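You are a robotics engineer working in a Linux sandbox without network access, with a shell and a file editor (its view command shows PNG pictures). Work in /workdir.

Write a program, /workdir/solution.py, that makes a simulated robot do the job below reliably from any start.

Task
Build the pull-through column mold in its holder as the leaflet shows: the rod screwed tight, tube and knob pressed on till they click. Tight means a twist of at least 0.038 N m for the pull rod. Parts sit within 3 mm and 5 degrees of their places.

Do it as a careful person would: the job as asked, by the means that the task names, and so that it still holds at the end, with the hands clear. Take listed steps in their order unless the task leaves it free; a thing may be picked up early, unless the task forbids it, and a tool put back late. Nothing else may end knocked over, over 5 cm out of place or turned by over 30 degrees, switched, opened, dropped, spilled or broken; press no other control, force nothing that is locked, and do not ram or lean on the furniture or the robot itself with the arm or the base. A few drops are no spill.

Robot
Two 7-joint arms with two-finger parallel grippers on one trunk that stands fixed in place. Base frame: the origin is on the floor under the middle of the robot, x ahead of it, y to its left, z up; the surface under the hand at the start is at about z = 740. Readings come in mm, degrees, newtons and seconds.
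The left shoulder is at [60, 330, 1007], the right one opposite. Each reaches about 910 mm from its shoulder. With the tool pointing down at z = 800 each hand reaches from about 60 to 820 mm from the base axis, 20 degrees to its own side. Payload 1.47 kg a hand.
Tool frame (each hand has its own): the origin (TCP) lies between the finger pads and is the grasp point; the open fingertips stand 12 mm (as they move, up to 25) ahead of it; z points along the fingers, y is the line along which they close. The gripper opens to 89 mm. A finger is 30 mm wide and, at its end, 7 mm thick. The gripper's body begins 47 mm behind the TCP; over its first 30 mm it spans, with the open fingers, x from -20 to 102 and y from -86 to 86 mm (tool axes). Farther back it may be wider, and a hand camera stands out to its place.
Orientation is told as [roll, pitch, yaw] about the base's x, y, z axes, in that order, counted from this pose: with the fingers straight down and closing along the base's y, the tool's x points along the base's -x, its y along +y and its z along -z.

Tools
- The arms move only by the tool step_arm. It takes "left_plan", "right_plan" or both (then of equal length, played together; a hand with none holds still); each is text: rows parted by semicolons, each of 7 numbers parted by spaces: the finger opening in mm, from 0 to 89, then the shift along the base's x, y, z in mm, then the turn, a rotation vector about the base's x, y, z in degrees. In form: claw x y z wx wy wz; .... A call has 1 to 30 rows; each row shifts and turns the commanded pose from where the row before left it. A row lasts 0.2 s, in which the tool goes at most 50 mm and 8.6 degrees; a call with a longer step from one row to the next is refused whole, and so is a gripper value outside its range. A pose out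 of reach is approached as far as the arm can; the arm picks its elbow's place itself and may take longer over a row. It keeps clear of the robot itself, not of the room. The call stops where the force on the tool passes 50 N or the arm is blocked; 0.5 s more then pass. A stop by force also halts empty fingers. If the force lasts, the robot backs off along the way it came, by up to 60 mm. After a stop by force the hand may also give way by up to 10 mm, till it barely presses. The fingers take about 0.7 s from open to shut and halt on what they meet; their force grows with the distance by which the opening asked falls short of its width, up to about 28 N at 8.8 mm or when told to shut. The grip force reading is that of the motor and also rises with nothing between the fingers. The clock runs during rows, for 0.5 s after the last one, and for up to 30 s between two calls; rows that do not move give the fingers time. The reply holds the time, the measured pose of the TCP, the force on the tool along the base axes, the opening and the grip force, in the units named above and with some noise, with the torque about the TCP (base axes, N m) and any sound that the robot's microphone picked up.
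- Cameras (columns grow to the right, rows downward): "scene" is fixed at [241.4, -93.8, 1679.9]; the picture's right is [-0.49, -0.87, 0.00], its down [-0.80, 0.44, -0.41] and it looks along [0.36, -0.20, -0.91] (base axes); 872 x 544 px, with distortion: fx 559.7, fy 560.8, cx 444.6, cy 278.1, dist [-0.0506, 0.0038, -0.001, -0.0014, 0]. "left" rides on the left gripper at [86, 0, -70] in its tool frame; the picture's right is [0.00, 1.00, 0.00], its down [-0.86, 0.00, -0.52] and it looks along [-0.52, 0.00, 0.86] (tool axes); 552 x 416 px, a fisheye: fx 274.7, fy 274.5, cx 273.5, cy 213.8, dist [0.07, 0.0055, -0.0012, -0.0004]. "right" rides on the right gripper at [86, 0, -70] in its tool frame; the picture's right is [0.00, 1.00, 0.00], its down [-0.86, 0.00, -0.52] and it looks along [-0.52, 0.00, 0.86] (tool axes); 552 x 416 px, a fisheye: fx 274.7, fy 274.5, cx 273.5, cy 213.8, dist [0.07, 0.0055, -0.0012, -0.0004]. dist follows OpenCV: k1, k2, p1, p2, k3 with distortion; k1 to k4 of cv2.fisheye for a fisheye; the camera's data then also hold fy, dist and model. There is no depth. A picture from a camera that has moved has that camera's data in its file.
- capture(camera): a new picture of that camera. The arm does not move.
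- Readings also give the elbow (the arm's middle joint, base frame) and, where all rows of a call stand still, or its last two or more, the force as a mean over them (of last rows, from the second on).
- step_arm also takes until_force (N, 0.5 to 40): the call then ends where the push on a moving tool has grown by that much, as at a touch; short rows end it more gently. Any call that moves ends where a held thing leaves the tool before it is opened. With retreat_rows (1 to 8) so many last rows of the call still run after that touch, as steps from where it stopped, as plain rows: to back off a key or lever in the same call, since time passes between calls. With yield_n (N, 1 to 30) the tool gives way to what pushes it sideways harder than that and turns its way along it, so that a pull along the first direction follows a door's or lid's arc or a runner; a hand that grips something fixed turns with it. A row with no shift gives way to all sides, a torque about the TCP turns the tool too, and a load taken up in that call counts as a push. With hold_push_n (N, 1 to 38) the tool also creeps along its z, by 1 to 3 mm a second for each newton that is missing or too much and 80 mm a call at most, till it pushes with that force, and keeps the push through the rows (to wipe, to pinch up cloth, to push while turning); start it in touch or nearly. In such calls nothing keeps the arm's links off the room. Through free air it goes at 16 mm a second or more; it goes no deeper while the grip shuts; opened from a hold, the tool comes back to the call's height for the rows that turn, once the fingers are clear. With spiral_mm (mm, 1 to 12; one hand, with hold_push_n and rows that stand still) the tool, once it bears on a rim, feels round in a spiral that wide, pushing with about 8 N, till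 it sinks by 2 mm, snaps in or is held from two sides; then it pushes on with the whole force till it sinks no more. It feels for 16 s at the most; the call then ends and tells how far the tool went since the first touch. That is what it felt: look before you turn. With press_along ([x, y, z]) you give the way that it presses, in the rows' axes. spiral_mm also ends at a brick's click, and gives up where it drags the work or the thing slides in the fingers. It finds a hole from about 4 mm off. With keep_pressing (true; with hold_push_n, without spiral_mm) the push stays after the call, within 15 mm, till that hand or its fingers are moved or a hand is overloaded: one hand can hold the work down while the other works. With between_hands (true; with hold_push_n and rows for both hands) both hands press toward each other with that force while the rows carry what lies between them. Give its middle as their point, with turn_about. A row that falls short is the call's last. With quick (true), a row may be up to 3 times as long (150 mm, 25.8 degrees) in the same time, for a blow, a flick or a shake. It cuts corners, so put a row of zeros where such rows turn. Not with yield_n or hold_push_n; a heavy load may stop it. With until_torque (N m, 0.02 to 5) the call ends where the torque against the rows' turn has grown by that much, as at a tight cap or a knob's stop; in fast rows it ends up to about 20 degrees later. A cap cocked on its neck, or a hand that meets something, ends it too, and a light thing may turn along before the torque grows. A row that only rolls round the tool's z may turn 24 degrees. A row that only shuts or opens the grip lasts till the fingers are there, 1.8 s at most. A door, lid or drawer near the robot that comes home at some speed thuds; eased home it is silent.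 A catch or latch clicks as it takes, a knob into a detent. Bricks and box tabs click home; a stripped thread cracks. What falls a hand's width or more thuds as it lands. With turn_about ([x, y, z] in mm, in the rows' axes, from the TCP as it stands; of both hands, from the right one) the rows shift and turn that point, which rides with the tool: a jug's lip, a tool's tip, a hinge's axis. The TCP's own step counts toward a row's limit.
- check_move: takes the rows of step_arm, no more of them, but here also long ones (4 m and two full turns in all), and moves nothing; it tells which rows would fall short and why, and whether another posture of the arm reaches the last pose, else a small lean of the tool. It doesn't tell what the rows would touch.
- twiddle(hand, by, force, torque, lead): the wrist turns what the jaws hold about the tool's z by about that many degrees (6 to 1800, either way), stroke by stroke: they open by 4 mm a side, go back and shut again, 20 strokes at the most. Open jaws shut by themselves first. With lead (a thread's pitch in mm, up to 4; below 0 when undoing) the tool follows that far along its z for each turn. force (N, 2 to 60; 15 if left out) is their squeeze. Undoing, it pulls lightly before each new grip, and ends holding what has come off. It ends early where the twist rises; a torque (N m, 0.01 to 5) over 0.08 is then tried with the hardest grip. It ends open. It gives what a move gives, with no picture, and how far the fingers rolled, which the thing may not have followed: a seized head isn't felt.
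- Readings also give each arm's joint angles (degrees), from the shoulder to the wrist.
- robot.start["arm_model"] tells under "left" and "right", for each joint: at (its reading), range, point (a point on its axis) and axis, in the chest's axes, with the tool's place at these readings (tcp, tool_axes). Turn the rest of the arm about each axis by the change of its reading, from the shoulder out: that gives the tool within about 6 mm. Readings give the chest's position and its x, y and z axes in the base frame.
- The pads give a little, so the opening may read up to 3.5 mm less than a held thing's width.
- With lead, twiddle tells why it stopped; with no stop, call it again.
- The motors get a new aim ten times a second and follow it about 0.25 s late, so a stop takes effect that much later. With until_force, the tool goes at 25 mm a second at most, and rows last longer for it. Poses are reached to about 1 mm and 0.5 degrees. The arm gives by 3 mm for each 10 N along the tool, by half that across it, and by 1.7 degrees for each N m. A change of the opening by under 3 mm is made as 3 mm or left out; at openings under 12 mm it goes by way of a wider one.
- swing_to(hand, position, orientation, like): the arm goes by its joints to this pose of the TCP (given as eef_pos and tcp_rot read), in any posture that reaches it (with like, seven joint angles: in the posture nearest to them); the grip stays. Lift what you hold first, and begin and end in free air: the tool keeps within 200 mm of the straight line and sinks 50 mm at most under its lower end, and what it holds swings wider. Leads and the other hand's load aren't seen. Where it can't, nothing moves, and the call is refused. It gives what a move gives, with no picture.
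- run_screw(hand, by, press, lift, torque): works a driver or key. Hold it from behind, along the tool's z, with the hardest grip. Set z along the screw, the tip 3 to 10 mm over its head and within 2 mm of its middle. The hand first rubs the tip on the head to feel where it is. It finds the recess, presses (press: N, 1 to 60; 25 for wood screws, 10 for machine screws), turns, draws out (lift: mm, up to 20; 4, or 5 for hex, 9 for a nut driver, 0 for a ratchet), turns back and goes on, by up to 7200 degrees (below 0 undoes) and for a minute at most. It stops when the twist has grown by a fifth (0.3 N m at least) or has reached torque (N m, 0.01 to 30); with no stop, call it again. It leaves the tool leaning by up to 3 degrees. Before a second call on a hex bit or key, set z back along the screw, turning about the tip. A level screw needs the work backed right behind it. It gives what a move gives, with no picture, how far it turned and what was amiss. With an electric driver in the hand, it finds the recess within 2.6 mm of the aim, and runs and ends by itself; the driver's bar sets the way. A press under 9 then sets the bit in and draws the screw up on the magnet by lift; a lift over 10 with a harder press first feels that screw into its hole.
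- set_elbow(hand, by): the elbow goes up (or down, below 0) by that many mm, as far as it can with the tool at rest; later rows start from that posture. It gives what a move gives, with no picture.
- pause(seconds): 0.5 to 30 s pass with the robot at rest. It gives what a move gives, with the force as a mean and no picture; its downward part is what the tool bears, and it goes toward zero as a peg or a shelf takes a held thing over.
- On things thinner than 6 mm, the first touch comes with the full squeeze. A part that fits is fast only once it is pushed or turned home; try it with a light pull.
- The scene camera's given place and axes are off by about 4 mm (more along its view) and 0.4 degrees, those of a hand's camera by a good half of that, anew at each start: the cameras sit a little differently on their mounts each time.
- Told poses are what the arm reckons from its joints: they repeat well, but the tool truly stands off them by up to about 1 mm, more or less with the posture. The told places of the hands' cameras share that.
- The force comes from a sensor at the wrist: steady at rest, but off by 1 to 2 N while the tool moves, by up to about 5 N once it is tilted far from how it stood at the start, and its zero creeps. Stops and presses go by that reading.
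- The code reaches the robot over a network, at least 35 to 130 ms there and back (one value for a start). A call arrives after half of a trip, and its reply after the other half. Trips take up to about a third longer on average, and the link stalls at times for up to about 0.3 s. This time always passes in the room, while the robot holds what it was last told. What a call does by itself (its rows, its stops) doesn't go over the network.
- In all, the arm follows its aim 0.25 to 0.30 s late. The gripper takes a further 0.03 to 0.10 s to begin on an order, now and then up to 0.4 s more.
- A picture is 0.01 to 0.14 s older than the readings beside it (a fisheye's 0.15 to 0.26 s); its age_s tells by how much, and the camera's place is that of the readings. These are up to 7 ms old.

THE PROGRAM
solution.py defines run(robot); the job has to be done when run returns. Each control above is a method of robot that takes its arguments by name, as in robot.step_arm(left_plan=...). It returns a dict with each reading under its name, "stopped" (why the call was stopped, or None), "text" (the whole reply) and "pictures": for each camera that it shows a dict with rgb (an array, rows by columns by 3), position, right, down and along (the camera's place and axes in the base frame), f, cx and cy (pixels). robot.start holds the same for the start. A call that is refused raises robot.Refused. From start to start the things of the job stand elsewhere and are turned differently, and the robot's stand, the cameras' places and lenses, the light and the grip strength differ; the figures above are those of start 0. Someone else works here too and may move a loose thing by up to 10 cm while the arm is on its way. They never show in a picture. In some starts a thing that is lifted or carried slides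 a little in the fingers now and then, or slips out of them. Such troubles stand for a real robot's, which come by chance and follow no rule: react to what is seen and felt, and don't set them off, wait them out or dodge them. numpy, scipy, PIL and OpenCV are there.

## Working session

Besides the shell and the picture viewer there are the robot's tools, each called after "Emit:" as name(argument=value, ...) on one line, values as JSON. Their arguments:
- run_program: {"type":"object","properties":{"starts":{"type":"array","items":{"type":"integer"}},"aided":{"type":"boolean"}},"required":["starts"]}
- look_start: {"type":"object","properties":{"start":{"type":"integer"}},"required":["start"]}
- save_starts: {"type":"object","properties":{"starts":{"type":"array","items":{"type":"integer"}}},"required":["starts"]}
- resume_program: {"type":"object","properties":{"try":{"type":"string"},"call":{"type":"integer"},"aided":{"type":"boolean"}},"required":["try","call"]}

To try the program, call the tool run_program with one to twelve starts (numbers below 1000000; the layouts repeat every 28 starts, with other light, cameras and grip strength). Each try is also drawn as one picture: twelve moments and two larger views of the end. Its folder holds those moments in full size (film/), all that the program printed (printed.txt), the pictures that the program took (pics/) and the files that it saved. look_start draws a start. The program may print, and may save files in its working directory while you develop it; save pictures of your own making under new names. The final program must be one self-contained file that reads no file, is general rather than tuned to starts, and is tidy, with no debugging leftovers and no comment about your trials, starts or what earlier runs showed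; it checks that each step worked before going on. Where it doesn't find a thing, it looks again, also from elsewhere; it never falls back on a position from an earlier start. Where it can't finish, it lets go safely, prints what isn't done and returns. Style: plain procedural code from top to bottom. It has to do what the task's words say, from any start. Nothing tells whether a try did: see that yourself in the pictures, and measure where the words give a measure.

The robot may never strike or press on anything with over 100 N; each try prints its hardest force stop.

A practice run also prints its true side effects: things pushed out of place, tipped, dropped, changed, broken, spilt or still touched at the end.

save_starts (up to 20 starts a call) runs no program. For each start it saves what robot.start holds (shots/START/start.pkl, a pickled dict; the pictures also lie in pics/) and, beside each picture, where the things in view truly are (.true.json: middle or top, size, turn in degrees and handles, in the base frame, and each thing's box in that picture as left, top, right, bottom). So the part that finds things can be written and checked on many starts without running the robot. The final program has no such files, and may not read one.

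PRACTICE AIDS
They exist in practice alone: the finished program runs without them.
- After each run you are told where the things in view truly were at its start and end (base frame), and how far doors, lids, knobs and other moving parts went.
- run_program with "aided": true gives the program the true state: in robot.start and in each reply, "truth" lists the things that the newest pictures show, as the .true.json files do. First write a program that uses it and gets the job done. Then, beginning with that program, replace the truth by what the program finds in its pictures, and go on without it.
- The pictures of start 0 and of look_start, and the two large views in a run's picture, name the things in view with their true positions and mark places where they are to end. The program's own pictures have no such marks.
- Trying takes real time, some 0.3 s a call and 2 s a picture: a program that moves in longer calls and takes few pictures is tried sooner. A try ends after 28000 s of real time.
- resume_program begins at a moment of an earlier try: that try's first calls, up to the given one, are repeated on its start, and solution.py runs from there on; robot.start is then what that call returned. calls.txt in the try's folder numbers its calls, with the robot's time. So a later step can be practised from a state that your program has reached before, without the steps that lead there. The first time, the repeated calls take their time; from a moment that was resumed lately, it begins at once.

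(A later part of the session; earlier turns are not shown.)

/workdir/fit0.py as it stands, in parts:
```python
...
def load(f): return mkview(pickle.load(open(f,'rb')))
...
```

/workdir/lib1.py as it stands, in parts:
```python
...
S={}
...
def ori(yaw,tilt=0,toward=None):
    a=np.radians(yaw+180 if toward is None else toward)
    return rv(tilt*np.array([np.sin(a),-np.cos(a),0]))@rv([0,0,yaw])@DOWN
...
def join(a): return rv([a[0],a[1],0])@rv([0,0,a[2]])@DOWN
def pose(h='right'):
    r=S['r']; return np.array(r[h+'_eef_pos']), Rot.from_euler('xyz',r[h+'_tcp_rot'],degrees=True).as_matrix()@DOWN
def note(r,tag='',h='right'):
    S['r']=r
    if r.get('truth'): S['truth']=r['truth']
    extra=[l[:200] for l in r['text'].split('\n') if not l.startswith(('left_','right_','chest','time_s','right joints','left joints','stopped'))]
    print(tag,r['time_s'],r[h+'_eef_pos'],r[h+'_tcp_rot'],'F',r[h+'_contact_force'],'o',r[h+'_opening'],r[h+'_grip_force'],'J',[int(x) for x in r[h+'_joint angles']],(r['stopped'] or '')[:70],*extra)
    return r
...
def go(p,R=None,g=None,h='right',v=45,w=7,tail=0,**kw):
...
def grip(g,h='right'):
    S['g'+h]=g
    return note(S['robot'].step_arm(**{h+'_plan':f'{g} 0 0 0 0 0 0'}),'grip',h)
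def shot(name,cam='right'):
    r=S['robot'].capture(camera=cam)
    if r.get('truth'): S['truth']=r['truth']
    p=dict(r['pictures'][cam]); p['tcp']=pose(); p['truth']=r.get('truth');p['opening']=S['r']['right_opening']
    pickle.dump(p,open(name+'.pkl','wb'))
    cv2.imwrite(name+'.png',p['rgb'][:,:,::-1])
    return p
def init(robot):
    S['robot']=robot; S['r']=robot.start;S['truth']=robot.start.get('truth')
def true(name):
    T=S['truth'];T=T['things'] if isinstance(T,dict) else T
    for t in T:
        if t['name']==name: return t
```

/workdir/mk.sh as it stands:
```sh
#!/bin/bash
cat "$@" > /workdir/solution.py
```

View /workdir/start0/pics/000_scene.png

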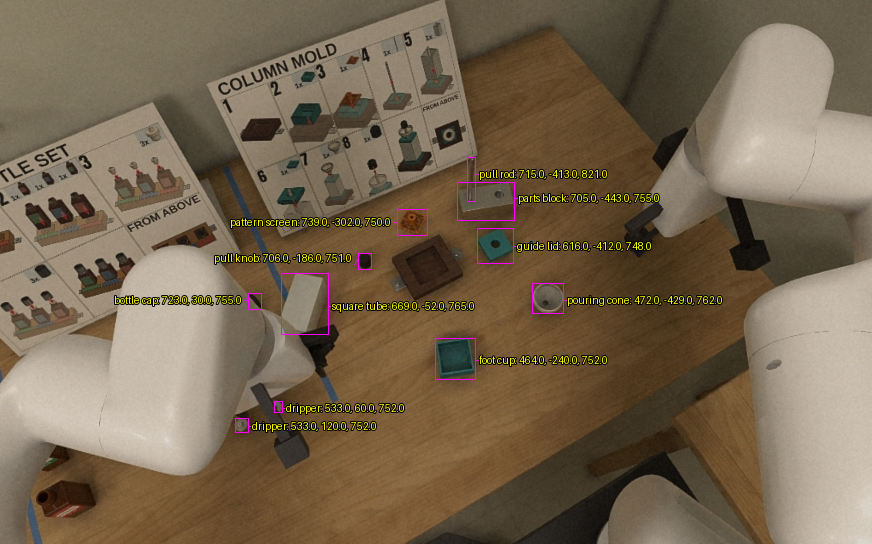

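```bash
cd /workdir && ls runs/010_start0 runs/010_start0/pics | head -40 && tail -8 runs/010_start0/calls.txt | cut -c1-200 && tail -12 runs/010_start0/printed.txt | cut -c1-260; python3 - <<'E'
import json
d=json.load(open('/workdir/shots/0/pics/'+sorted(f for f in __import__('os').listdir('/workdir/shots/0/pics') if f.endswith('scene.true.json'))[0]))
T=d['things'] if isinstance(d,dict) else d
for t in T: print({k:v for k,v in t.items() if k!='box'})
E
```

```text
runs/010_start0:
calls.txt
film
film.png
pics
printed.txt
solution.py
x.pkl
x.png

runs/010_start0/pics:
093_right.json
093_right.png
101_right.json
101_right.png
76 187.1 s capture
77 217.2 s twiddle
78 217.9 s step_arm
79 218.9 s step_arm
80 220.1 s step_arm
81 221.2 s step_arm
82 222.4 s step_arm
83 222.4 s capture
fingers rolled: 184.0
strokes: 4
stopped: the twist at the wrist rose to the torque asked for
go 217.9 [638.0, -281.1, 920.4] [-0.2, -0.5, 173.2] F [-0.3, 0.0, -0.1] o 14.1 0.1 J [4, 23, 0, 93, 0, 63, 11] 
grip 218.9 [638.0, -281.1, 920.4] [-0.2, -0.5, 173.1] F [-0.3, 0.1, -0.2] o 8.1 28.0 J [4, 23, 0, 93, 0, 63, 11] 
turn 220.1 [638.0, -281.1, 920.4] [-0.2, -0.4, 171.7] F [0.0, -0.2, -0.2] o 8.1 27.8 J [4, 23, 0, 93, 0, 63, 13] 
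[0.0, -0.08, 0.01]
turn 221.2 [638.0, -281.0, 920.4] [-0.3, -0.5, 170.4] F [0.0, 0.3, -0.2] o 8.1 27.9 J [4, 23, 0, 93, 0, 63, 14] 
[0.06, -0.03, 0.02]
turn 222.4 [638.1, -280.8, 920.4] [-0.4, -0.5, 169.1] F [0.1, 0.5, -0.3] o 8.1 27.9 J [4, 23, 0, 93, 0, 63, 15] 
[0.03, -0.03, 0.08]
{'name': 'pull rod', 'centre': [638.0, -281.0, 843.0], 'size': [8.0, 8.0, 155.0], 'yaw': 69.0, 'tilt': 1, 'foot_top_z': [765.0, 920.0]}
{'name': 'foot cup', 'centre': [464.0, -240.0, 752.0], 'size': [58.0, 58.0, 25.0], 'yaw': 70.0, 'tilt': 0, 'foot_top_z': [740.0, 765.0]}
{'name': 'pattern screen', 'centre': [739.0, -302.0, 750.0], 'size': [42.0, 42.0, 20.0], 'yaw': 38.0, 'tilt': 0, 'foot_top_z': [740.0, 760.0]}
{'name': 'guide lid', 'centre': [616.0, -412.0, 748.0], 'size': [50.0, 50.0, 16.0], 'yaw': 88.0, 'tilt': 0, 'foot_top_z': [740.0, 756.0]}
{'name': 'pouring cone', 'centre': [472.0, -429.0, 762.0], 'size': [52.0, 52.0, 44.0], 'yaw': 146.0, 'tilt': 0, 'foot_top_z': [740.0, 784.0]}
{'name': 'pull rod', 'centre': [715.0, -413.0, 821.0], 'size': [8.0, 8.0, 155.0], 'yaw': 72.0, 'tilt': 0, 'foot_top_z': [744.0, 899.0]}
{'name': 'square tube', 'centre': [669.0, -52.0, 765.0], 'size': [50.0, 50.0, 100.0], 'yaw': -28.0, 'tilt': 90, 'foot_top_z': [740.0, 790.0]}
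{'name': 'pull knob', 'centre': [706.0, -186.0, 751.0], 'size': [24.0, 24.0, 22.0], 'yaw': 46.0, 'tilt': 0, 'foot_top_z': [740.0, 762.0]}
{'name': 'dripper', 'centre': [533.0, 60.0, 752.0], 'size': [21.0, 21.0, 24.0], 'yaw': 90.0, 'tilt': 0, 'foot_top_z': [740.0, 764.0]}
{'name': 'bottle cap', 'centre': [593.0, 30.0, 755.0], 'size': [30.0, 30.0, 30.0], 'yaw': 90.0, 'tilt': 0, 'foot_top_z': [740.0, 770.0]}
{'name': 'dripper', 'centre': [533.0, 120.0, 752.0], 'size': [21.0, 21.0, 24.0], 'yaw': 90.0, 'tilt': 0, 'foot_top_z': [740.0, 764.0]}
{'name': 'bottle cap', 'centre': [658.0, 30.0, 755.0], 'size': [30.0, 30.0, 30.0], 'yaw': 90.0, 'tilt': 0, 'foot_top_z': [740.0, 770.0]}
{'name': 'dripper', 'centre': [533.0, 180.0, 752.0], 'size': [21.0, 21.0, 24.0], 'yaw': 90.0, 'tilt': 0, 'foot_top_z': [740.0, 764.0]}
{'name': 'bottle cap', 'centre': [723.0, 30.0, 755.0], 'size': [30.0, 30.0, 30.0], 'yaw': 90.0, 'tilt': 0, 'foot_top_z': [740.0, 770.0]}
{'name': 'parts block', 'centre': [705.0, -443.0, 755.0], 'size': [100.0, 48.0, 30.0], 'yaw': -108.0, 'tilt': 0, 'foot_top_z': [740.0, 770.0]}
```

```bash
cd /workdir && ls runs/004_start0 runs/005_start0 runs/006_start0 runs/007_start0 w | head -120
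```

```text
runs/004_start0:
calls.txt
film
film.png
foot_cup.pkl
foot_cup.png
guide_lid.pkl
guide_lid.png
holder.pkl
holder.png
over.pkl
over.png
parts_block.pkl
parts_block.png
pattern_screen.pkl
pattern_screen.png
pics
pouring_cone.pkl
pouring_cone.png
printed.txt
pull_knob.pkl
pull_knob.png
solution.py
square_tube.pkl
square_tube.png

runs/005_start0:
cal0.pkl
cal0.png
cal1.pkl
cal1.png
cal2.pkl
cal2.png
cal3.pkl
cal3.png
cal4.pkl
cal4.png
cal5.pkl
cal5.png
calls.txt
cone110a.pkl
cone110a.png
cone110b.pkl
cone110b.png
cone110c.pkl
cone110c.png
cone20a.pkl
cone20a.png
cone20b.pkl
cone20b.png
cone20c.pkl
cone20c.png
cup110a.pkl
cup110a.png
cup110b.pkl
cup110b.png
cup110c.pkl
cup110c.png
cup20a.pkl
cup20a.png
cup20b.pkl
cup20b.png
cup20c.pkl
cup20c.png
film
film.png
fing0.pkl
fing0.png
fing12.pkl
fing12.png
fing25.pkl
fing25.png
fing40.pkl
fing40.png
fing50.pkl
fing50.png
fing60.pkl
fing60.png
fing75.pkl
fing75.png
fing89.pkl
fing89.png
grip0.pkl
grip0.png
grip180.pkl
grip180.png
grip270.pkl
grip270.png
grip90.pkl
grip90.png
pics
printed.txt
solution.py

runs/006_start0:
calls.txt
cone180_0.pkl
cone180_0.png
cone180_1.pkl
cone180_1.png
cone270_0.pkl
cone270_0.png
cone270_1.pkl
cone270_1.png
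cone90_0.pkl
cone90_0.png
cone90_1.pkl
cone90_1.png
cup160_0.pkl
cup160_0.png
cup160_1.pkl
cup160_1.png
cup205_0.pkl
cup205_0.png
cup205_1.pkl
cup205_1.png
cup_hand.pkl
cup_hand.png
cup_left0.pkl
cup_left0.png
```

```bash
cd /workdir && python3 - <<'E'
import cv2,numpy as np
from cam import *
p=load('runs/004_start0/over.pkl')
im=p['rgb'][:,:,::-1]
cv2.imwrite('w/a.png',cv2.resize(im,None,fx=2,fy=2,interpolation=cv2.INTER_CUBIC))
print(p['position'],p['along'])
im=cv2.imread('start0/pics/000_scene.png')
import pickle
s=pickle.load(open('shots/0/start.pkl','rb'))
im=s['pictures']['scene']['rgb'][:,:,::-1]
cv2.imwrite('w/b.png',cv2.resize(im[0:250,200:490],None,fx=4,fy=4,interpolation=cv2.INTER_CUBIC))
E
```

```text
[ 364.7 -301.2 1121.4] [ 0.52   -0.0012 -0.8542]
```

View /workdir/w/a.png

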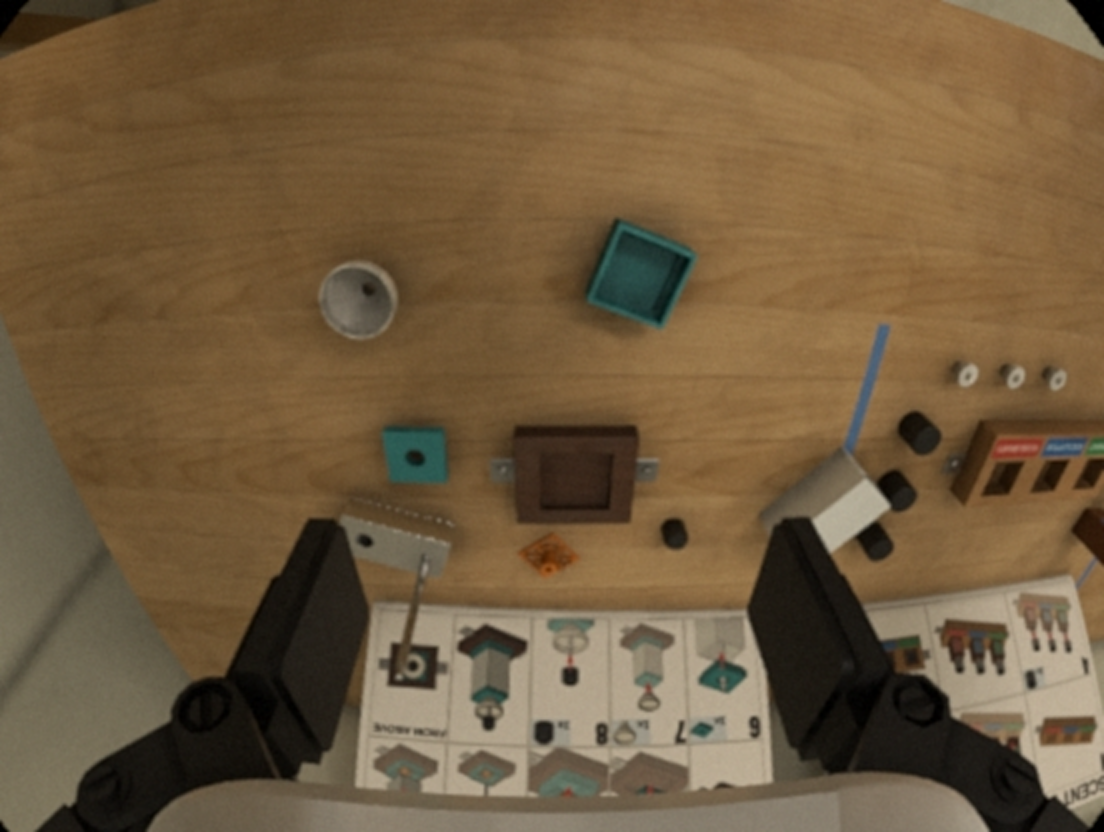

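View /workdir/w/b.png

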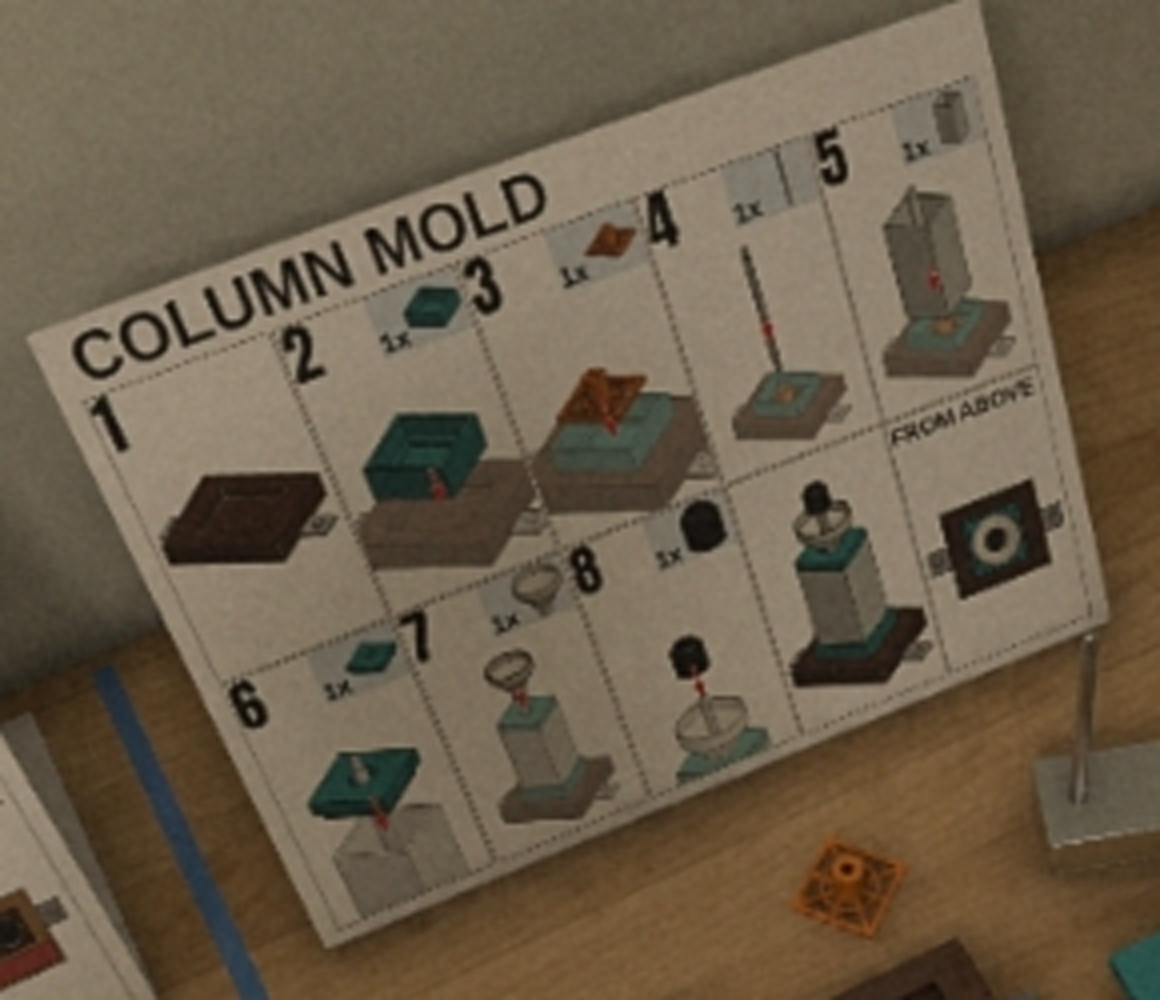

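```bash
cd /workdir && cat > e7.py <<'E'
def tr(n):
    t=true(n); print(n,t and (t['centre'],t['yaw'],t['tilt'],t['foot_top_z']))
def run(robot):
    init(robot);S['gright']=0
    grip(25);p,R=pose();go(p+[0,0,80],R)
    H=np.array([638.55,-279.45,0])
    az=-41;a=np.array([np.cos(np.radians(az)),np.sin(np.radians(az)),0])
    c=np.array([667.2,-48.4,765.])
    R=ori(180+az,45,az);t=c-25*a+[0,0,5]
    go(t-R[:,2]*70+[0,0,150],R,g=75);go(t-R[:,2]*70,R);shot('tube_pre');go(t,R,v=20);shot('tube_at');grip(0)
    p,Q=pose()
    go(t+[0,0,60],R,v=20);shot('tube_hand');tr('square tube')
    go(t+[0,0,260],R)
    R2=ori(90.3,45,90.3)
    t2=H+[0,-5,1010]
    go(t2,R2);shot('tube_over');tr('square tube')
    go(t2-[0,0,150],R2,v=15,until_force=5);shot('tube_low');tr('square tube')
    go(t2-[0,0,180],R2,v=2,until_force=5);shot('tube_touch');tr('square tube')
E
./mk.sh lib1.py e7.py
```

```text
(no output)
```

Emit:
resume_program(try="runs/010_start0", call=83, aided=true)

```text
start 0: the program ran to its end; ended at 247 s after 17 calls; force stops 0; side effects: cm tube is still touched; picture: runs/011_start0/film.png
truly, at the start (base frame, mm): foot cup middle [464.0, -240.0, 752.0], turned 70.0 degrees; pattern screen middle [739.0, -302.0, 750.0], turned 38.0 degrees; guide lid middle [616.0, -412.0, 748.0], turned 88.0 degrees; pouring cone middle [472.0, -429.0, 762.0], turned 146.0 degrees; pull rod middle [715.0, -413.0, 821.0], turned 72.0 degrees; square tube middle [669.0, -52.0, 765.0], turned -28.0 degrees; pull knob middle [706.0, -186.0, 751.0], turned 46.0 degrees; dripper middle [533.0, 60.0, 752.0], turned 90.0 degrees; bottle cap middle [593.0, 30.0, 755.0], turned 90.0 degrees; dripper middle [533.0, 120.0, 752.0], turned 90.0 degrees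; bottle cap middle [658.0, 30.0, 755.0], turned 90.0 degrees; dripper middle [533.0, 180.0, 752.0], turned 90.0 degrees; bottle cap middle [723.0, 30.0, 755.0], turned 90.0 degrees; parts block middle [705.0, -443.0, 755.0], turned -108.0 degrees
truly, at the end (base frame, mm): foot cup middle [638.0, -280.0, 762.0], turned 89.0 degrees; pattern screen middle [638.0, -280.0, 765.0], turned -2.0 degrees; guide lid middle [616.0, -412.0, 748.0], turned 88.0 degrees; pouring cone middle [472.0, -429.0, 762.0], turned 146.0 degrees; pull rod middle [638.0, -280.0, 843.0], turned 69.0 degrees; square tube middle [639.0, -280.0, 824.0], turned -90.0 degrees; pull knob middle [706.0, -186.0, 751.0], turned 46.0 degrees; parts block middle [705.0, -443.0, 755.0], turned -108.0 degrees; column mold leaflet middle [916.0, -283.0, 873.0], turned -92.0 degrees; bottle cap middle [658.0, 30.0, 755.0], turned 90.0 degrees; bottle cap middle [593.0, 30.0, 755.0], turned 90.0 degrees; bottle cap middle [723.0, 30.0, 755.0], turned 90.0 degrees; dripper middle [533.0, 180.0, 752.0], turned 90.0 degrees; dripper middle [533.0, 60.0, 752.0], turned 90.0 degrees; dripper middle [533.0, 120.0, 752.0], turned 90.0 degrees; rosemary scent bottle middle [548.0, 395.0, 788.0], turned -87.0 degrees
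grip 223.4 [637.7, -280.8, 920.7] [-0.4, -0.5, 168.5] F [-0.1, 0.2, -0.1] o 24.8 0.0 J [4, 23, 0, 93, 0, 63, 15] 
go 224.4 [637.2, -280.8, 999.9] [-0.4, -0.5, 168.5] F [0.1, 0.5, -0.7] o 24.8 0.1 J [4, 20, 0, 84, 0, 75, 16] 
go 226.9 [611.3, 0.8, 970.5] [0.2, 45.1, 139.0] F [0.1, 0.3, 0.0] o 75.1 0.1 J [47, 31, -2, 83, -47, 69, 104] 
go 228.4 [610.8, 0.4, 819.2] [0.2, 45.0, 139.3] F [-0.1, 0.1, -0.5] o 75.1 0.1 J [47, 42, -4, 88, -52, 57, 117] 
go 229.8 [649.0, -32.2, 770.1] [0.2, 45.0, 139.3] F [-0.1, 0.3, 0.2] o 75.1 0.0 J [43, 49, -7, 85, -54, 50, 117] 
grip 231.5 [648.6, -32.4, 769.7] [0.3, 44.9, 139.4] F [0.3, 0.3, 0.0] o 50.0 27.8 J [43, 49, -7, 85, -54, 50, 117] 
go 232.9 [648.1, -31.7, 829.8] [-0.2, 44.8, 138.6] F [-0.2, 0.0, -0.7] o 50.0 27.8 J [43, 42, -6, 87, -51, 54, 113] 
square tube ([670.0, -52.0, 825.0], -106.0, 90, [800.0, 850.0])
go 234.5 [648.0, -31.5, 1029.9] [0.3, 44.8, 139.1] F [0.0, 0.5, -1.5] o 50.0 28.0 J [43, 30, -4, 76, -44, 71, 95] 
go 238.1 [638.3, -285.7, 1011.3] [-0.3, -44.8, 90.2] F [-0.5, -0.1, -0.2] o 50.0 27.4 J [-8, 25, -5, 84, 45, 85, 66] 
square tube ([638.0, -281.0, 985.0], -90.0, 180, [935.0, 1035.0])
go 244.7 [638.6, -284.8, 858.9] [0.3, -44.9, 89.9] F [-0.6, -0.3, -0.2] o 50.0 27.7 J [-7, 34, -3, 93, 49, 71, 54] 
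square tube ([639.0, -279.0, 833.0], -90.0, 180, [783.0, 883.0])
go 246.9 [638.4, -285.1, 849.5] [0.4, -44.9, 89.9] F [-0.7, -0.4, 0.4] o 50.0 27.6 J [-7, 35, -3, 93, 49, 70, 53] stopped in row 8 (right hand): the force on the tool changed by as muc
square tube ([639.0, -280.0, 824.0], -90.0, 180, [774.0, 874.0])
```

```bash
cd /workdir && cat > mont.py <<'E'
import sys,cv2,numpy as np
d=sys.argv[1];ims=[cv2.imread(f'{d}/{n}.png') for n in sys.argv[2:]]
ims=[np.clip((i/255.)**.7*255,0,255).astype(np.uint8) for i in ims]
n=3 if len(ims)>4 else 2
while len(ims)%n: ims.append(ims[0]*0)
cv2.imwrite('/workdir/w/a.png',np.vstack([np.hstack(ims[k:k+n]) for k in range(0,len(ims),n)]))
E
python3 mont.py runs/011_start0 tube_pre tube_at tube_hand tube_over tube_low tube_touch; tail -5 runs/011_start0/calls.txt
```

```text
96 238.1 s capture
97 244.7 s step_arm
98 244.8 s capture
99 246.9 s step_arm
100 247.0 s capture
```

View /workdir/w/a.png

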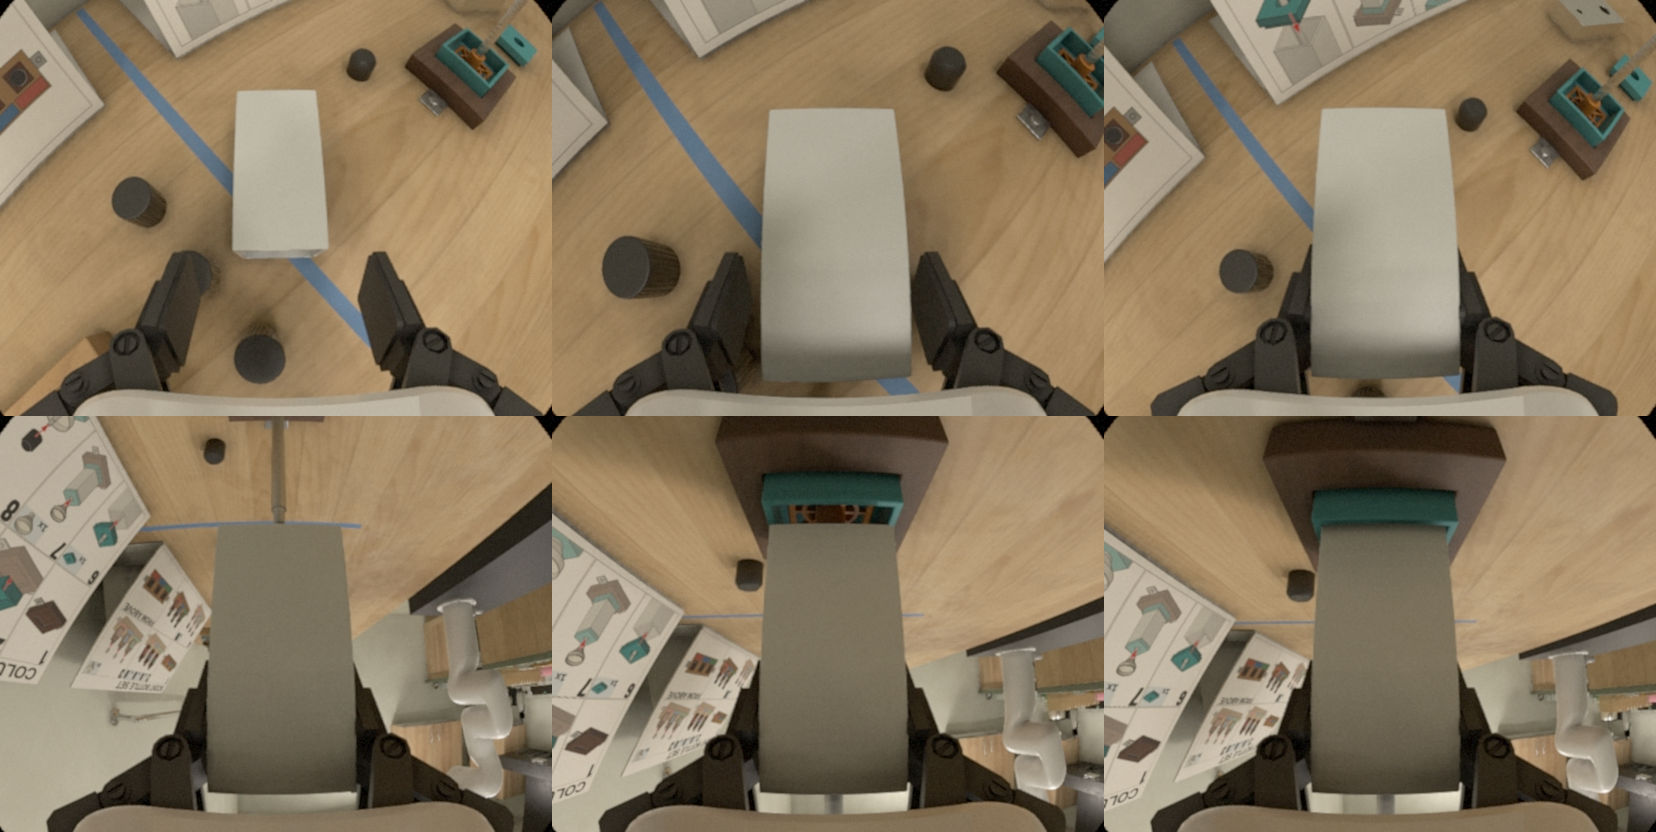

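```bash
cd /workdir && cat > e8.py <<'E'
def tr(n):
    t=true(n); print(n,t and (t['centre'],t['yaw'],t['tilt'],t['foot_top_z']))
def still(g,n=2): return ';'.join([f'{g} 0 0 0 0 0 0']*n)
def run(robot):
    init(robot);S['gright']=0
    r=note(robot.step_arm(right_plan=still(0),hold_push_n=10,spiral_mm=3,press_along=[0,0,-1]),'spiral');print(r['text']);print([k for k in r if not k.startswith(('left','right'))])
    shot('a');tr('square tube')
    for f in (15,22,30,38):
        r=note(robot.step_arm(right_plan=still(0,10),hold_push_n=f,press_along=[0,0,-1]),f'push{f}');print([k for k in r if not k.startswith(('left','right'))],r['right_moment'])
        shot(f'b{f}');tr('square tube')
E
./mk.sh lib1.py e8.py
```

```text
(no output)
```

Emit:
resume_program(try="runs/011_start0", call=100, aided=true)

```text
start 0: the program ran to its end; ended at 262 s after 10 calls; force stops 0; side effects: cm tube is still touched; picture: runs/012_start0/film.png
truly, at the start (base frame, mm): foot cup middle [464.0, -240.0, 752.0], turned 70.0 degrees; pattern screen middle [739.0, -302.0, 750.0], turned 38.0 degrees; guide lid middle [616.0, -412.0, 748.0], turned 88.0 degrees; pouring cone middle [472.0, -429.0, 762.0], turned 146.0 degrees; pull rod middle [715.0, -413.0, 821.0], turned 72.0 degrees; square tube middle [669.0, -52.0, 765.0], turned -28.0 degrees; pull knob middle [706.0, -186.0, 751.0], turned 46.0 degrees; dripper middle [533.0, 60.0, 752.0], turned 90.0 degrees; bottle cap middle [593.0, 30.0, 755.0], turned 90.0 degrees; dripper middle [533.0, 120.0, 752.0], turned 90.0 degrees; bottle cap middle [658.0, 30.0, 755.0], turned 90.0 degrees; dripper middle [533.0, 180.0, 752.0], turned 90.0 degrees; bottle cap middle [723.0, 30.0, 755.0],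 turned 90.0 degrees; parts block middle [705.0, -443.0, 755.0], turned -108.0 degrees
truly, at the end (base frame, mm): foot cup middle [639.0, -280.0, 762.0], turned 90.0 degrees; pattern screen middle [639.0, -280.0, 765.0], turned -1.0 degrees; guide lid middle [616.0, -412.0, 748.0], turned 88.0 degrees; pouring cone middle [472.0, -429.0, 762.0], turned 146.0 degrees; pull rod middle [639.0, -280.0, 842.0], turned 70.0 degrees; square tube middle [639.0, -280.0, 809.0], turned -90.0 degrees; pull knob middle [706.0, -186.0, 751.0], turned 46.0 degrees; parts block middle [705.0, -443.0, 755.0], turned -108.0 degrees; column mold leaflet middle [916.0, -283.0, 873.0], turned -92.0 degrees; bottle cap middle [658.0, 30.0, 755.0], turned 90.0 degrees; bottle cap middle [593.0, 30.0, 755.0], turned 90.0 degrees; bottle cap middle [723.0, 30.0, 755.0], turned 90.0 degrees; dripper middle [533.0, 180.0, 752.0], turned 90.0 degrees; dripper middle [533.0, 60.0, 752.0], turned 90.0 degrees; dripper middle [533.0, 120.0, 752.0], turned 90.0 degrees; rosemary scent bottle middle [548.0, 395.0, 788.0], turned -87.0 degrees
 and bears again, or is held fro the right tool went since the first touch: [-1.0, -1.8, -13.3]
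time_s: 251.5
left_eef_pos: [419.8, 200.4, 1099.8]
left_tcp_rot: [0.0, 0.0, 0.0]
left_contact_force: [0.1, 0.3, 0.0]
left_mean force: [0.04, 0.36, 0.2]
left_moment: [-0.05, 0.02, 0.0]
left_opening: 88.8
left_grip_force: 0.0
left_joint angles: [15.2, -18.2, 3.8, 113.6, 1.2, 84.6, -161.4]
left_elbow: [18.9, 337.9, 1302.0]
right_eef_pos: [638.2, -287.0, 836.2]
right_tcp_rot: [0.3, -45.4, 89.9]
right_contact_force: [-0.9, 0.4, 2.1]
right_mean force: [-2.89, -0.22, 6.17]
right_moment: [-0.02, -0.06, -0.06]
right_opening: 50.0
right_grip_force: 27.7
right_joint angles: [-8.4, 37.3, -3.4, 93.6, 50.1, 70.4, 51.8]
right_elbow: [277.0, -365.1, 1208.1]
right joints allow a turn about the tool's z of: [130.0, -290.0]
the right tool went since the first touch: [-1.0, -1.8, -13.3]
chest position: [-0.1, 0.2, 1006.9]
chest axes: [[1.0, 0.0, 0.0], [0.0, 1.0, 0.0], [0.0, 0.0, 1.0]]
stopped in row 2 (right hand): it sank and bears again, or is held from two sides; the commanded pose is now the measured one
['stopped', 'text', 'time_s', 'the right tool went since the first touch', 'chest position', 'chest axes', 'stopped in row 2 (right hand)', 'truth', 'pictures']
square tube ([638.0, -281.0, 810.0], -90.0, 179, [760.0, 861.0])
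push15 254.1 [639.0, -287.0, 835.5] [0.3, -45.5, 90.1] F [-4.1, -0.3, 13.2] o 50.0 28.0 J [-8, 37, -3, 93, 50, 70, 51] 
['stopped', 'text', 'time_s', 'chest position', 'chest axes', 'truth', 'pictures'] [0.02, 0.16, -0.07]
square tube ([639.0, -281.0, 810.0], -90.0, 179, [759.0, 860.0])
push22 256.7 [638.5, -286.3, 834.5] [0.3, -45.4, 89.9] F [-8.8, 0.7, 21.3] o 50.0 28.0 J [-8, 37, -3, 93, 50, 70, 51]  heard: snap
['stopped', 'text', 'time_s', 'chest position', 'chest axes', 'heard', 'truth', 'pictures'] [-0.16, 0.26, -0.18]
square tube ([639.0, -281.0, 809.0], -90.0, 180, [759.0, 859.0])
push30 259.4 [638.6, -286.2, 834.1] [0.2, -45.8, 90.0] F [-13.1, 0.2, 29.6] o 50.0 28.0 J [-8, 38, -3, 93, 50, 70, 51] 
['stopped', 'text', 'time_s', 'chest position', 'chest axes', 'truth', 'pictures'] [0.08, 0.37, -0.22]
square tube ([639.0, -281.0, 809.0], -90.0, 180, [759.0, 859.0])
push38 262.0 [638.8, -285.8, 826.5] [0.2, -46.4, 90.2] F [-15.9, -0.2, 34.0] o 50.0 27.7 J [-8, 39, -2, 92, 50, 70, 50] 
['stopped', 'text', 'time_s', 'chest position', 'chest axes', 'truth', 'pictures'] [0.32, 0.39, -0.17]
square tube ([639.0, -280.0, 809.0], -90.0, 180, [759.0, 859.0])
```

```bash
cd /workdir && tail -10 runs/012_start0/calls.txt; cat > e9.py <<'E'
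def tr(n):
    t=true(n); print(n,t and (t['centre'],t['yaw'],t['tilt'],t['foot_top_z']))
def still(g,n=2): return ';'.join([f'{g} 0 0 0 0 0 0']*n)
def run(robot):
    init(robot);S['gright']=0
    grip(70);p,R=pose();go(p-R[:,2]*70,R);shot('tube_in');go(p-R[:,2]*70+[0,0,100],R)
    H=[638.55,-279.45];RH=ori(180.3)
    go(H+[1000],RH);shot('tube_top')
    c=[615.9,-410.2];R=ori(178.9)
    go(c+[1000],R,g=68);go(c+[820],R);go(c+[768.6],R,v=20);grip(0)
    go(c+[850],R);shot('lid_hand');go(c+[975],R);go(H+[975],RH);shot('lid_over');go(H+[900],RH,v=15,until_force=3);shot('lid_low');tr('guide lid')
    go(H+[875],RH,v=2,until_force=4);shot('lid_touch');tr('guide lid')
    r=note(robot.step_arm(right_plan=still(0),hold_push_n=8,spiral_mm=3),'spiral');tr('guide lid')
    grip(64);go(H+[980],RH);shot('lid_in');tr('guide lid')
    c=[472,-428.7];R=ori(180)
    go(c+[980],R,g=70);go(c+[860],R);shot('cone_pre');go(c+[793],R,v=20);grip(47)
    go(c+[850],R);shot('cone_hand');go(c+[990],R);go(H+[990],RH);shot('cone_over');tr('pouring cone')
    go(H+[930],RH,v=3,until_force=3);shot('cone_low');tr('pouring cone')
    go(H+[903],RH,v=2,until_force=3);shot('cone_touch');tr('pouring cone')
E
./mk.sh lib1.py e9.py
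```

```text
101 251.5 s step_arm
102 251.5 s capture
103 254.1 s step_arm
104 254.2 s capture
105 256.7 s step_arm
106 256.8 s capture
107 259.4 s step_arm
108 259.4 s capture
109 262.0 s step_arm
110 262.1 s capture
```

Emit:
resume_program(try="runs/012_start0", call=106, aided=true)

```text
start 0: the program ran to its end; ended at 317 s after 37 calls; force stops 0; side effects: cm funnel is still touched; picture: runs/013_start0/film.png
truly, at the start (base frame, mm): foot cup middle [464.0, -240.0, 752.0], turned 70.0 degrees; pattern screen middle [739.0, -302.0, 750.0], turned 38.0 degrees; guide lid middle [616.0, -412.0, 748.0], turned 88.0 degrees; pouring cone middle [472.0, -429.0, 762.0], turned 146.0 degrees; pull rod middle [715.0, -413.0, 821.0], turned 72.0 degrees; square tube middle [669.0, -52.0, 765.0], turned -28.0 degrees; pull knob middle [706.0, -186.0, 751.0], turned 46.0 degrees; dripper middle [533.0, 60.0, 752.0], turned 90.0 degrees; bottle cap middle [593.0, 30.0, 755.0], turned 90.0 degrees; dripper middle [533.0, 120.0, 752.0], turned 90.0 degrees; bottle cap middle [658.0, 30.0, 755.0], turned 90.0 degrees; dripper middle [533.0, 180.0, 752.0], turned 90.0 degrees; bottle cap middle [723.0, 30.0, 755.0], turned 90.0 degrees; parts block middle [705.0, -443.0, 755.0], turned -108.0 degrees
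truly, at the end (base frame, mm): foot cup middle [638.0, -280.0, 762.0], turned 89.0 degrees; guide lid middle [639.0, -279.0, 861.0], turned 89.0 degrees; pouring cone middle [638.0, -281.0, 932.0], turned 146.0 degrees; pull rod middle [639.0, -280.0, 843.0], turned 71.0 degrees; square tube middle [638.0, -280.0, 809.0], turned -91.0 degrees; pull knob middle [706.0, -186.0, 751.0], turned 46.0 degrees; parts block middle [705.0, -443.0, 755.0], turned -108.0 degrees; column mold leaflet middle [916.0, -283.0, 873.0], turned -92.0 degrees; dripper middle [533.0, 180.0, 752.0], turned 90.0 degrees; bottle cap middle [658.0, 30.0, 755.0], turned 90.0 degrees; dripper middle [533.0, 120.0, 752.0], turned 90.0 degrees; bottle cap middle [593.0, 30.0, 755.0], turned 90.0 degrees; bottle cap middle [723.0, 30.0, 755.0], turned 90.0 degrees; dripper middle [533.0, 60.0, 752.0], turned 90.0 degrees; rosemary scent bottle middle [548.0, 395.0, 788.0], turned -87.0 degrees; spearmint scent bottle middle [638.0, 415.0, 788.0], turned -86.0 degrees
go 274.1 [616.0, -409.4, 973.9] [0.0, 0.0, 179.0] F [-0.4, 0.2, -0.6] o 50.3 27.6 J [-5, 17, -3, 93, 1, 69, -7] 
go 275.4 [638.3, -279.8, 975.2] [-0.1, 0.1, -180.0] F [0.0, 0.3, -0.5] o 50.3 27.7 J [4, 21, 1, 87, 0, 70, 5] 
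go 279.0 [638.7, -279.2, 900.2] [0.0, 0.1, -179.5] F [-0.1, 0.3, -0.4] o 50.3 28.0 J [4, 24, 1, 95, 0, 59, 4] 
guide lid ([639.0, -280.0, 879.0], 91.0, 0, [871.0, 887.0])
go 282.1 [638.5, -279.4, 882.6] [0.0, 0.2, -179.5] F [-0.4, 0.2, 0.3] o 50.3 26.8 J [4, 25, 1, 97, 0, 57, 4] stopped in row 12 (right hand): the force on the tool changed by as mu
guide lid ([639.0, -280.0, 861.0], 91.0, 0, [853.0, 869.0])
spiral 299.3 [639.1, -278.1, 882.2] [0.2, -0.2, 179.6] F [-5.4, -1.6, 9.6] o 50.0 27.3 J [4, 26, 0, 96, 0, 57, 6]  the right tool went since the first touch: [0.6, 1.3, -0.3]
guide lid ([640.0, -279.0, 861.0], 89.0, 0, [853.0, 869.0])
grip 300.7 [639.0, -278.3, 882.4] [0.2, -0.2, 179.6] F [-0.4, -0.1, -0.3] o 64.0 0.0 J [4, 26, 0, 96, 0, 57, 6] 
go 302.0 [639.2, -278.4, 974.1] [-0.3, 0.0, 179.6] F [-0.2, 0.3, 0.3] o 64.0 0.0 J [4, 21, 1, 87, 0, 70, 5] 
guide lid ([639.0, -279.0, 861.0], 89.0, 0, [853.0, 869.0])
go 303.7 [471.0, -428.7, 979.3] [0.0, 0.1, -179.5] F [-0.1, 0.1, -0.1] o 69.9 0.1 J [-6, -9, -6, 125, -1, 64, -13] 
go 304.8 [473.1, -428.8, 860.7] [0.1, -0.2, 180.0] F [-0.3, -0.2, 0.3] o 69.9 0.0 J [-6, 0, -7, 135, 0, 44, -13] 
go 306.5 [472.6, -428.4, 792.4] [-0.2, 0.3, 180.0] F [0.3, 0.1, -0.3] o 69.9 0.0 J [-6, 9, -6, 138, 2, 31, -15] 
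grip 307.7 [472.5, -428.4, 792.7] [-0.2, 0.3, 180.0] F [0.1, 0.1, 0.5] o 50.0 7.2 J [-6, 9, -6, 138, 2, 31, -15] 
go 308.8 [471.4, -429.4, 850.1] [0.3, 0.0, 179.5] F [0.1, 0.1, -0.3] o 50.0 7.5 J [-6, 1, -7, 136, 0, 42, -12] 
go 310.4 [471.9, -427.6, 990.3] [0.1, -0.1, -179.6] F [0.2, -0.1, 0.1] o 50.0 7.4 J [-6, -9, -6, 123, -1, 66, -12] 
go 312.3 [638.7, -279.5, 988.7] [-0.4, 0.0, -179.7] F [-0.1, 0.3, -0.3] o 50.0 7.2 J [3, 21, 1, 85, 0, 73, 4] 
pouring cone ([638.0, -280.0, 958.0], 146.0, 0, [936.0, 981.0])
go 315.2 [638.2, -279.8, 962.4] [-0.4, 0.0, -179.7] F [-0.4, 0.3, 0.8] o 50.0 7.9 J [3, 21, 1, 89, 0, 68, 4] stopped in row 11 (right hand): the force on the tool changed by as mu
pouring cone ([638.0, -281.0, 932.0], 146.0, 0, [910.0, 954.0])
go 316.5 [639.1, -279.9, 962.3] [-0.2, 0.1, -179.7] F [-0.2, 0.2, 0.6] o 50.0 7.1 J [3, 21, 1, 89, 0, 68, 4] stopped in row 3 (right hand): the force on the tool changed by as muc
pouring cone ([638.0, -281.0, 932.0], 146.0, 0, [910.0, 954.0])
```

```bash
cd /workdir && python3 mont.py runs/013_start0 tube_in tube_top lid_hand lid_over lid_low lid_in cone_pre cone_over cone_touch; tail -3 runs/013_start0/calls.txt
```

```text
141 315.2 s capture
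142 316.5 s step_arm
143 316.6 s capture
```

View /workdir/w/a.png

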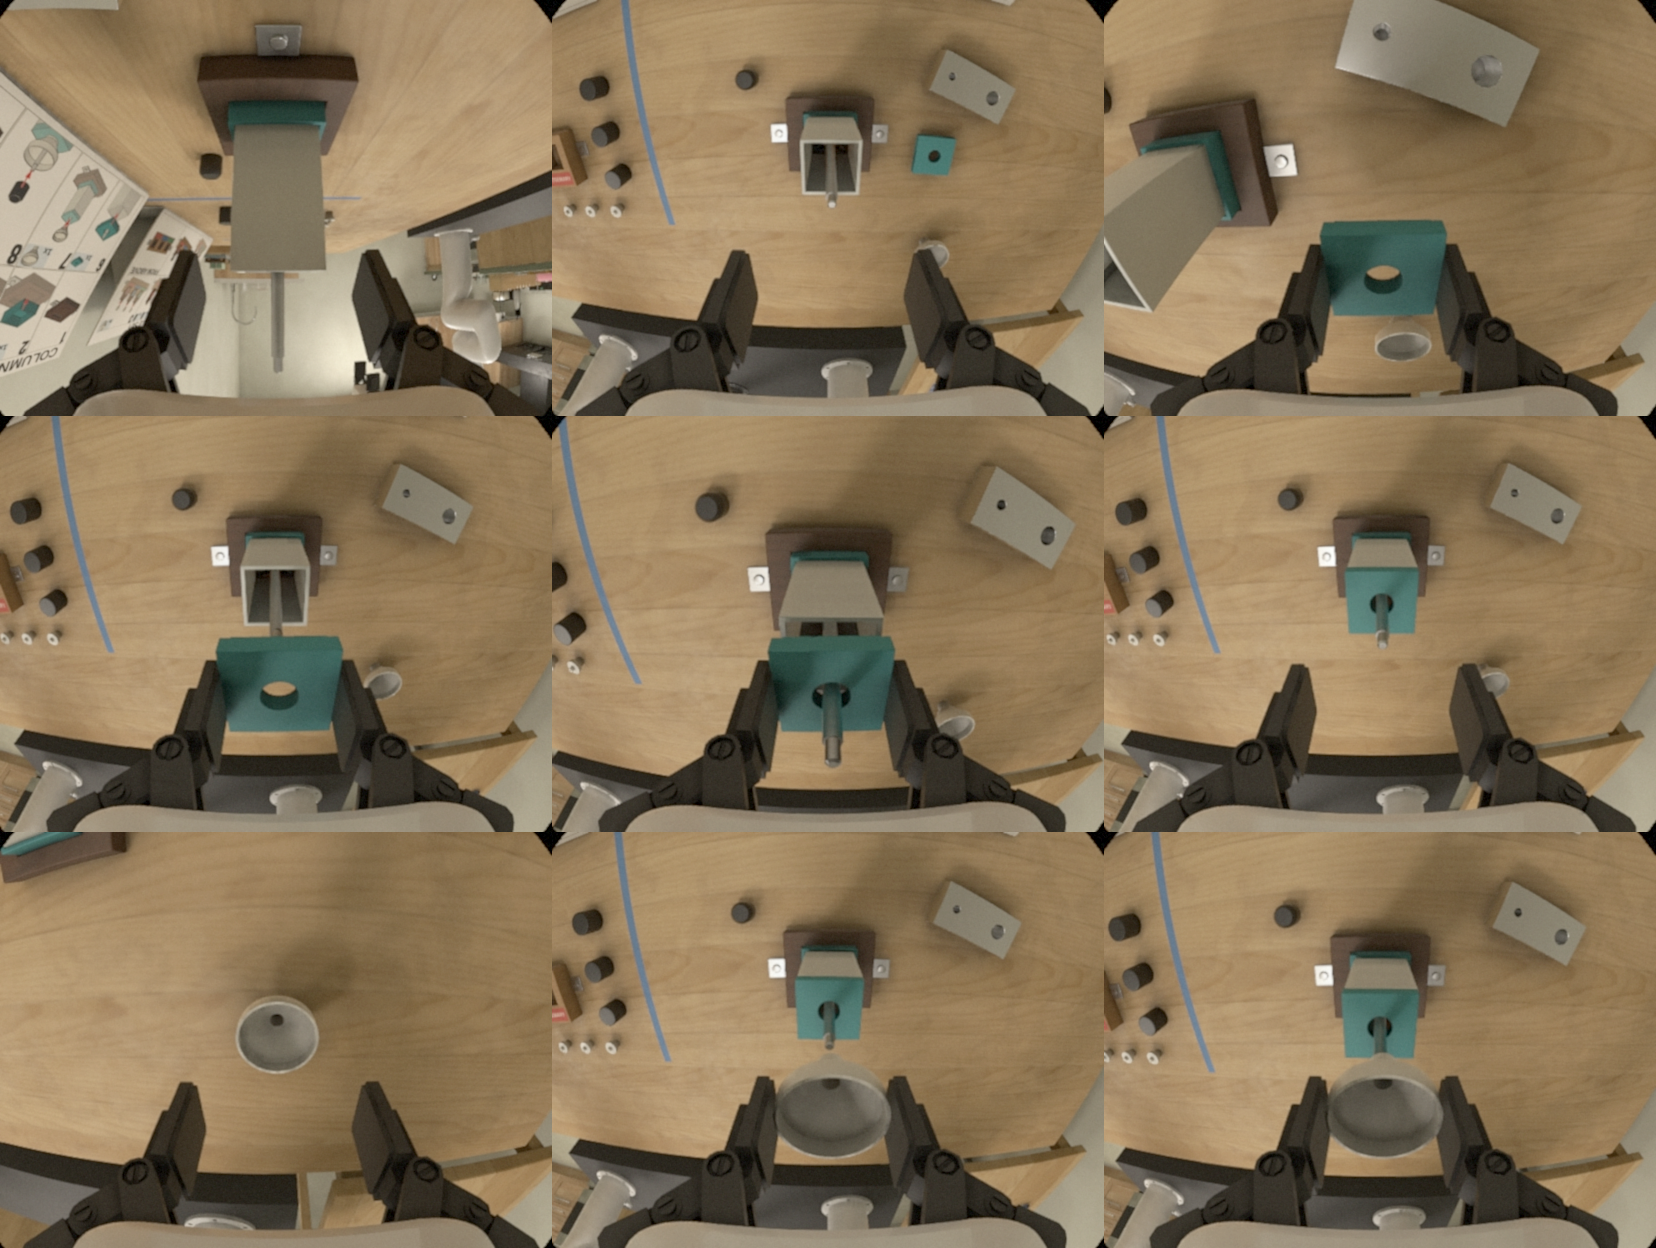

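```bash
cd /workdir && cat > e10.py <<'E'
def tr(n):
    t=true(n); print(n,t and (t['centre'],t['yaw'],t['tilt'],t['foot_top_z']))
def still(g,n=2): return ';'.join([f'{g} 0 0 0 0 0 0']*n)
def run(robot):
    init(robot);S['gright']=47
    H=[638.55,-279.45];RH=ori(180.3)
    r=note(robot.step_arm(right_plan=still(47),hold_push_n=3,spiral_mm=2),'spiral');print(r['right_mean force']);shot('a');tr('pouring cone')
    go(H+[903],RH,v=2,until_force=3);shot('cone_touch');tr('pouring cone')
    grip(64);go(H+[1000],RH);shot('cone_in');tr('pouring cone')
    c=[705.8,-184.3];R=ori(180)
    go(c+[1000],R,g=40);go(c+[820],R);shot('knob_pre');go(c+[771],R,v=20);grip(0)
    go(c+[850],R);shot('knob_hand');go(c+[990],R);go(H+[990],RH);shot('knob_over');go(H+[962],RH);shot('knob_over2');tr('pull knob')
    go(H+[935],RH,v=2,until_force=3);shot('knob_touch');tr('pull knob');tr('pull rod')
E
./mk.sh lib1.py e10.py
```

```text
(no output)
```

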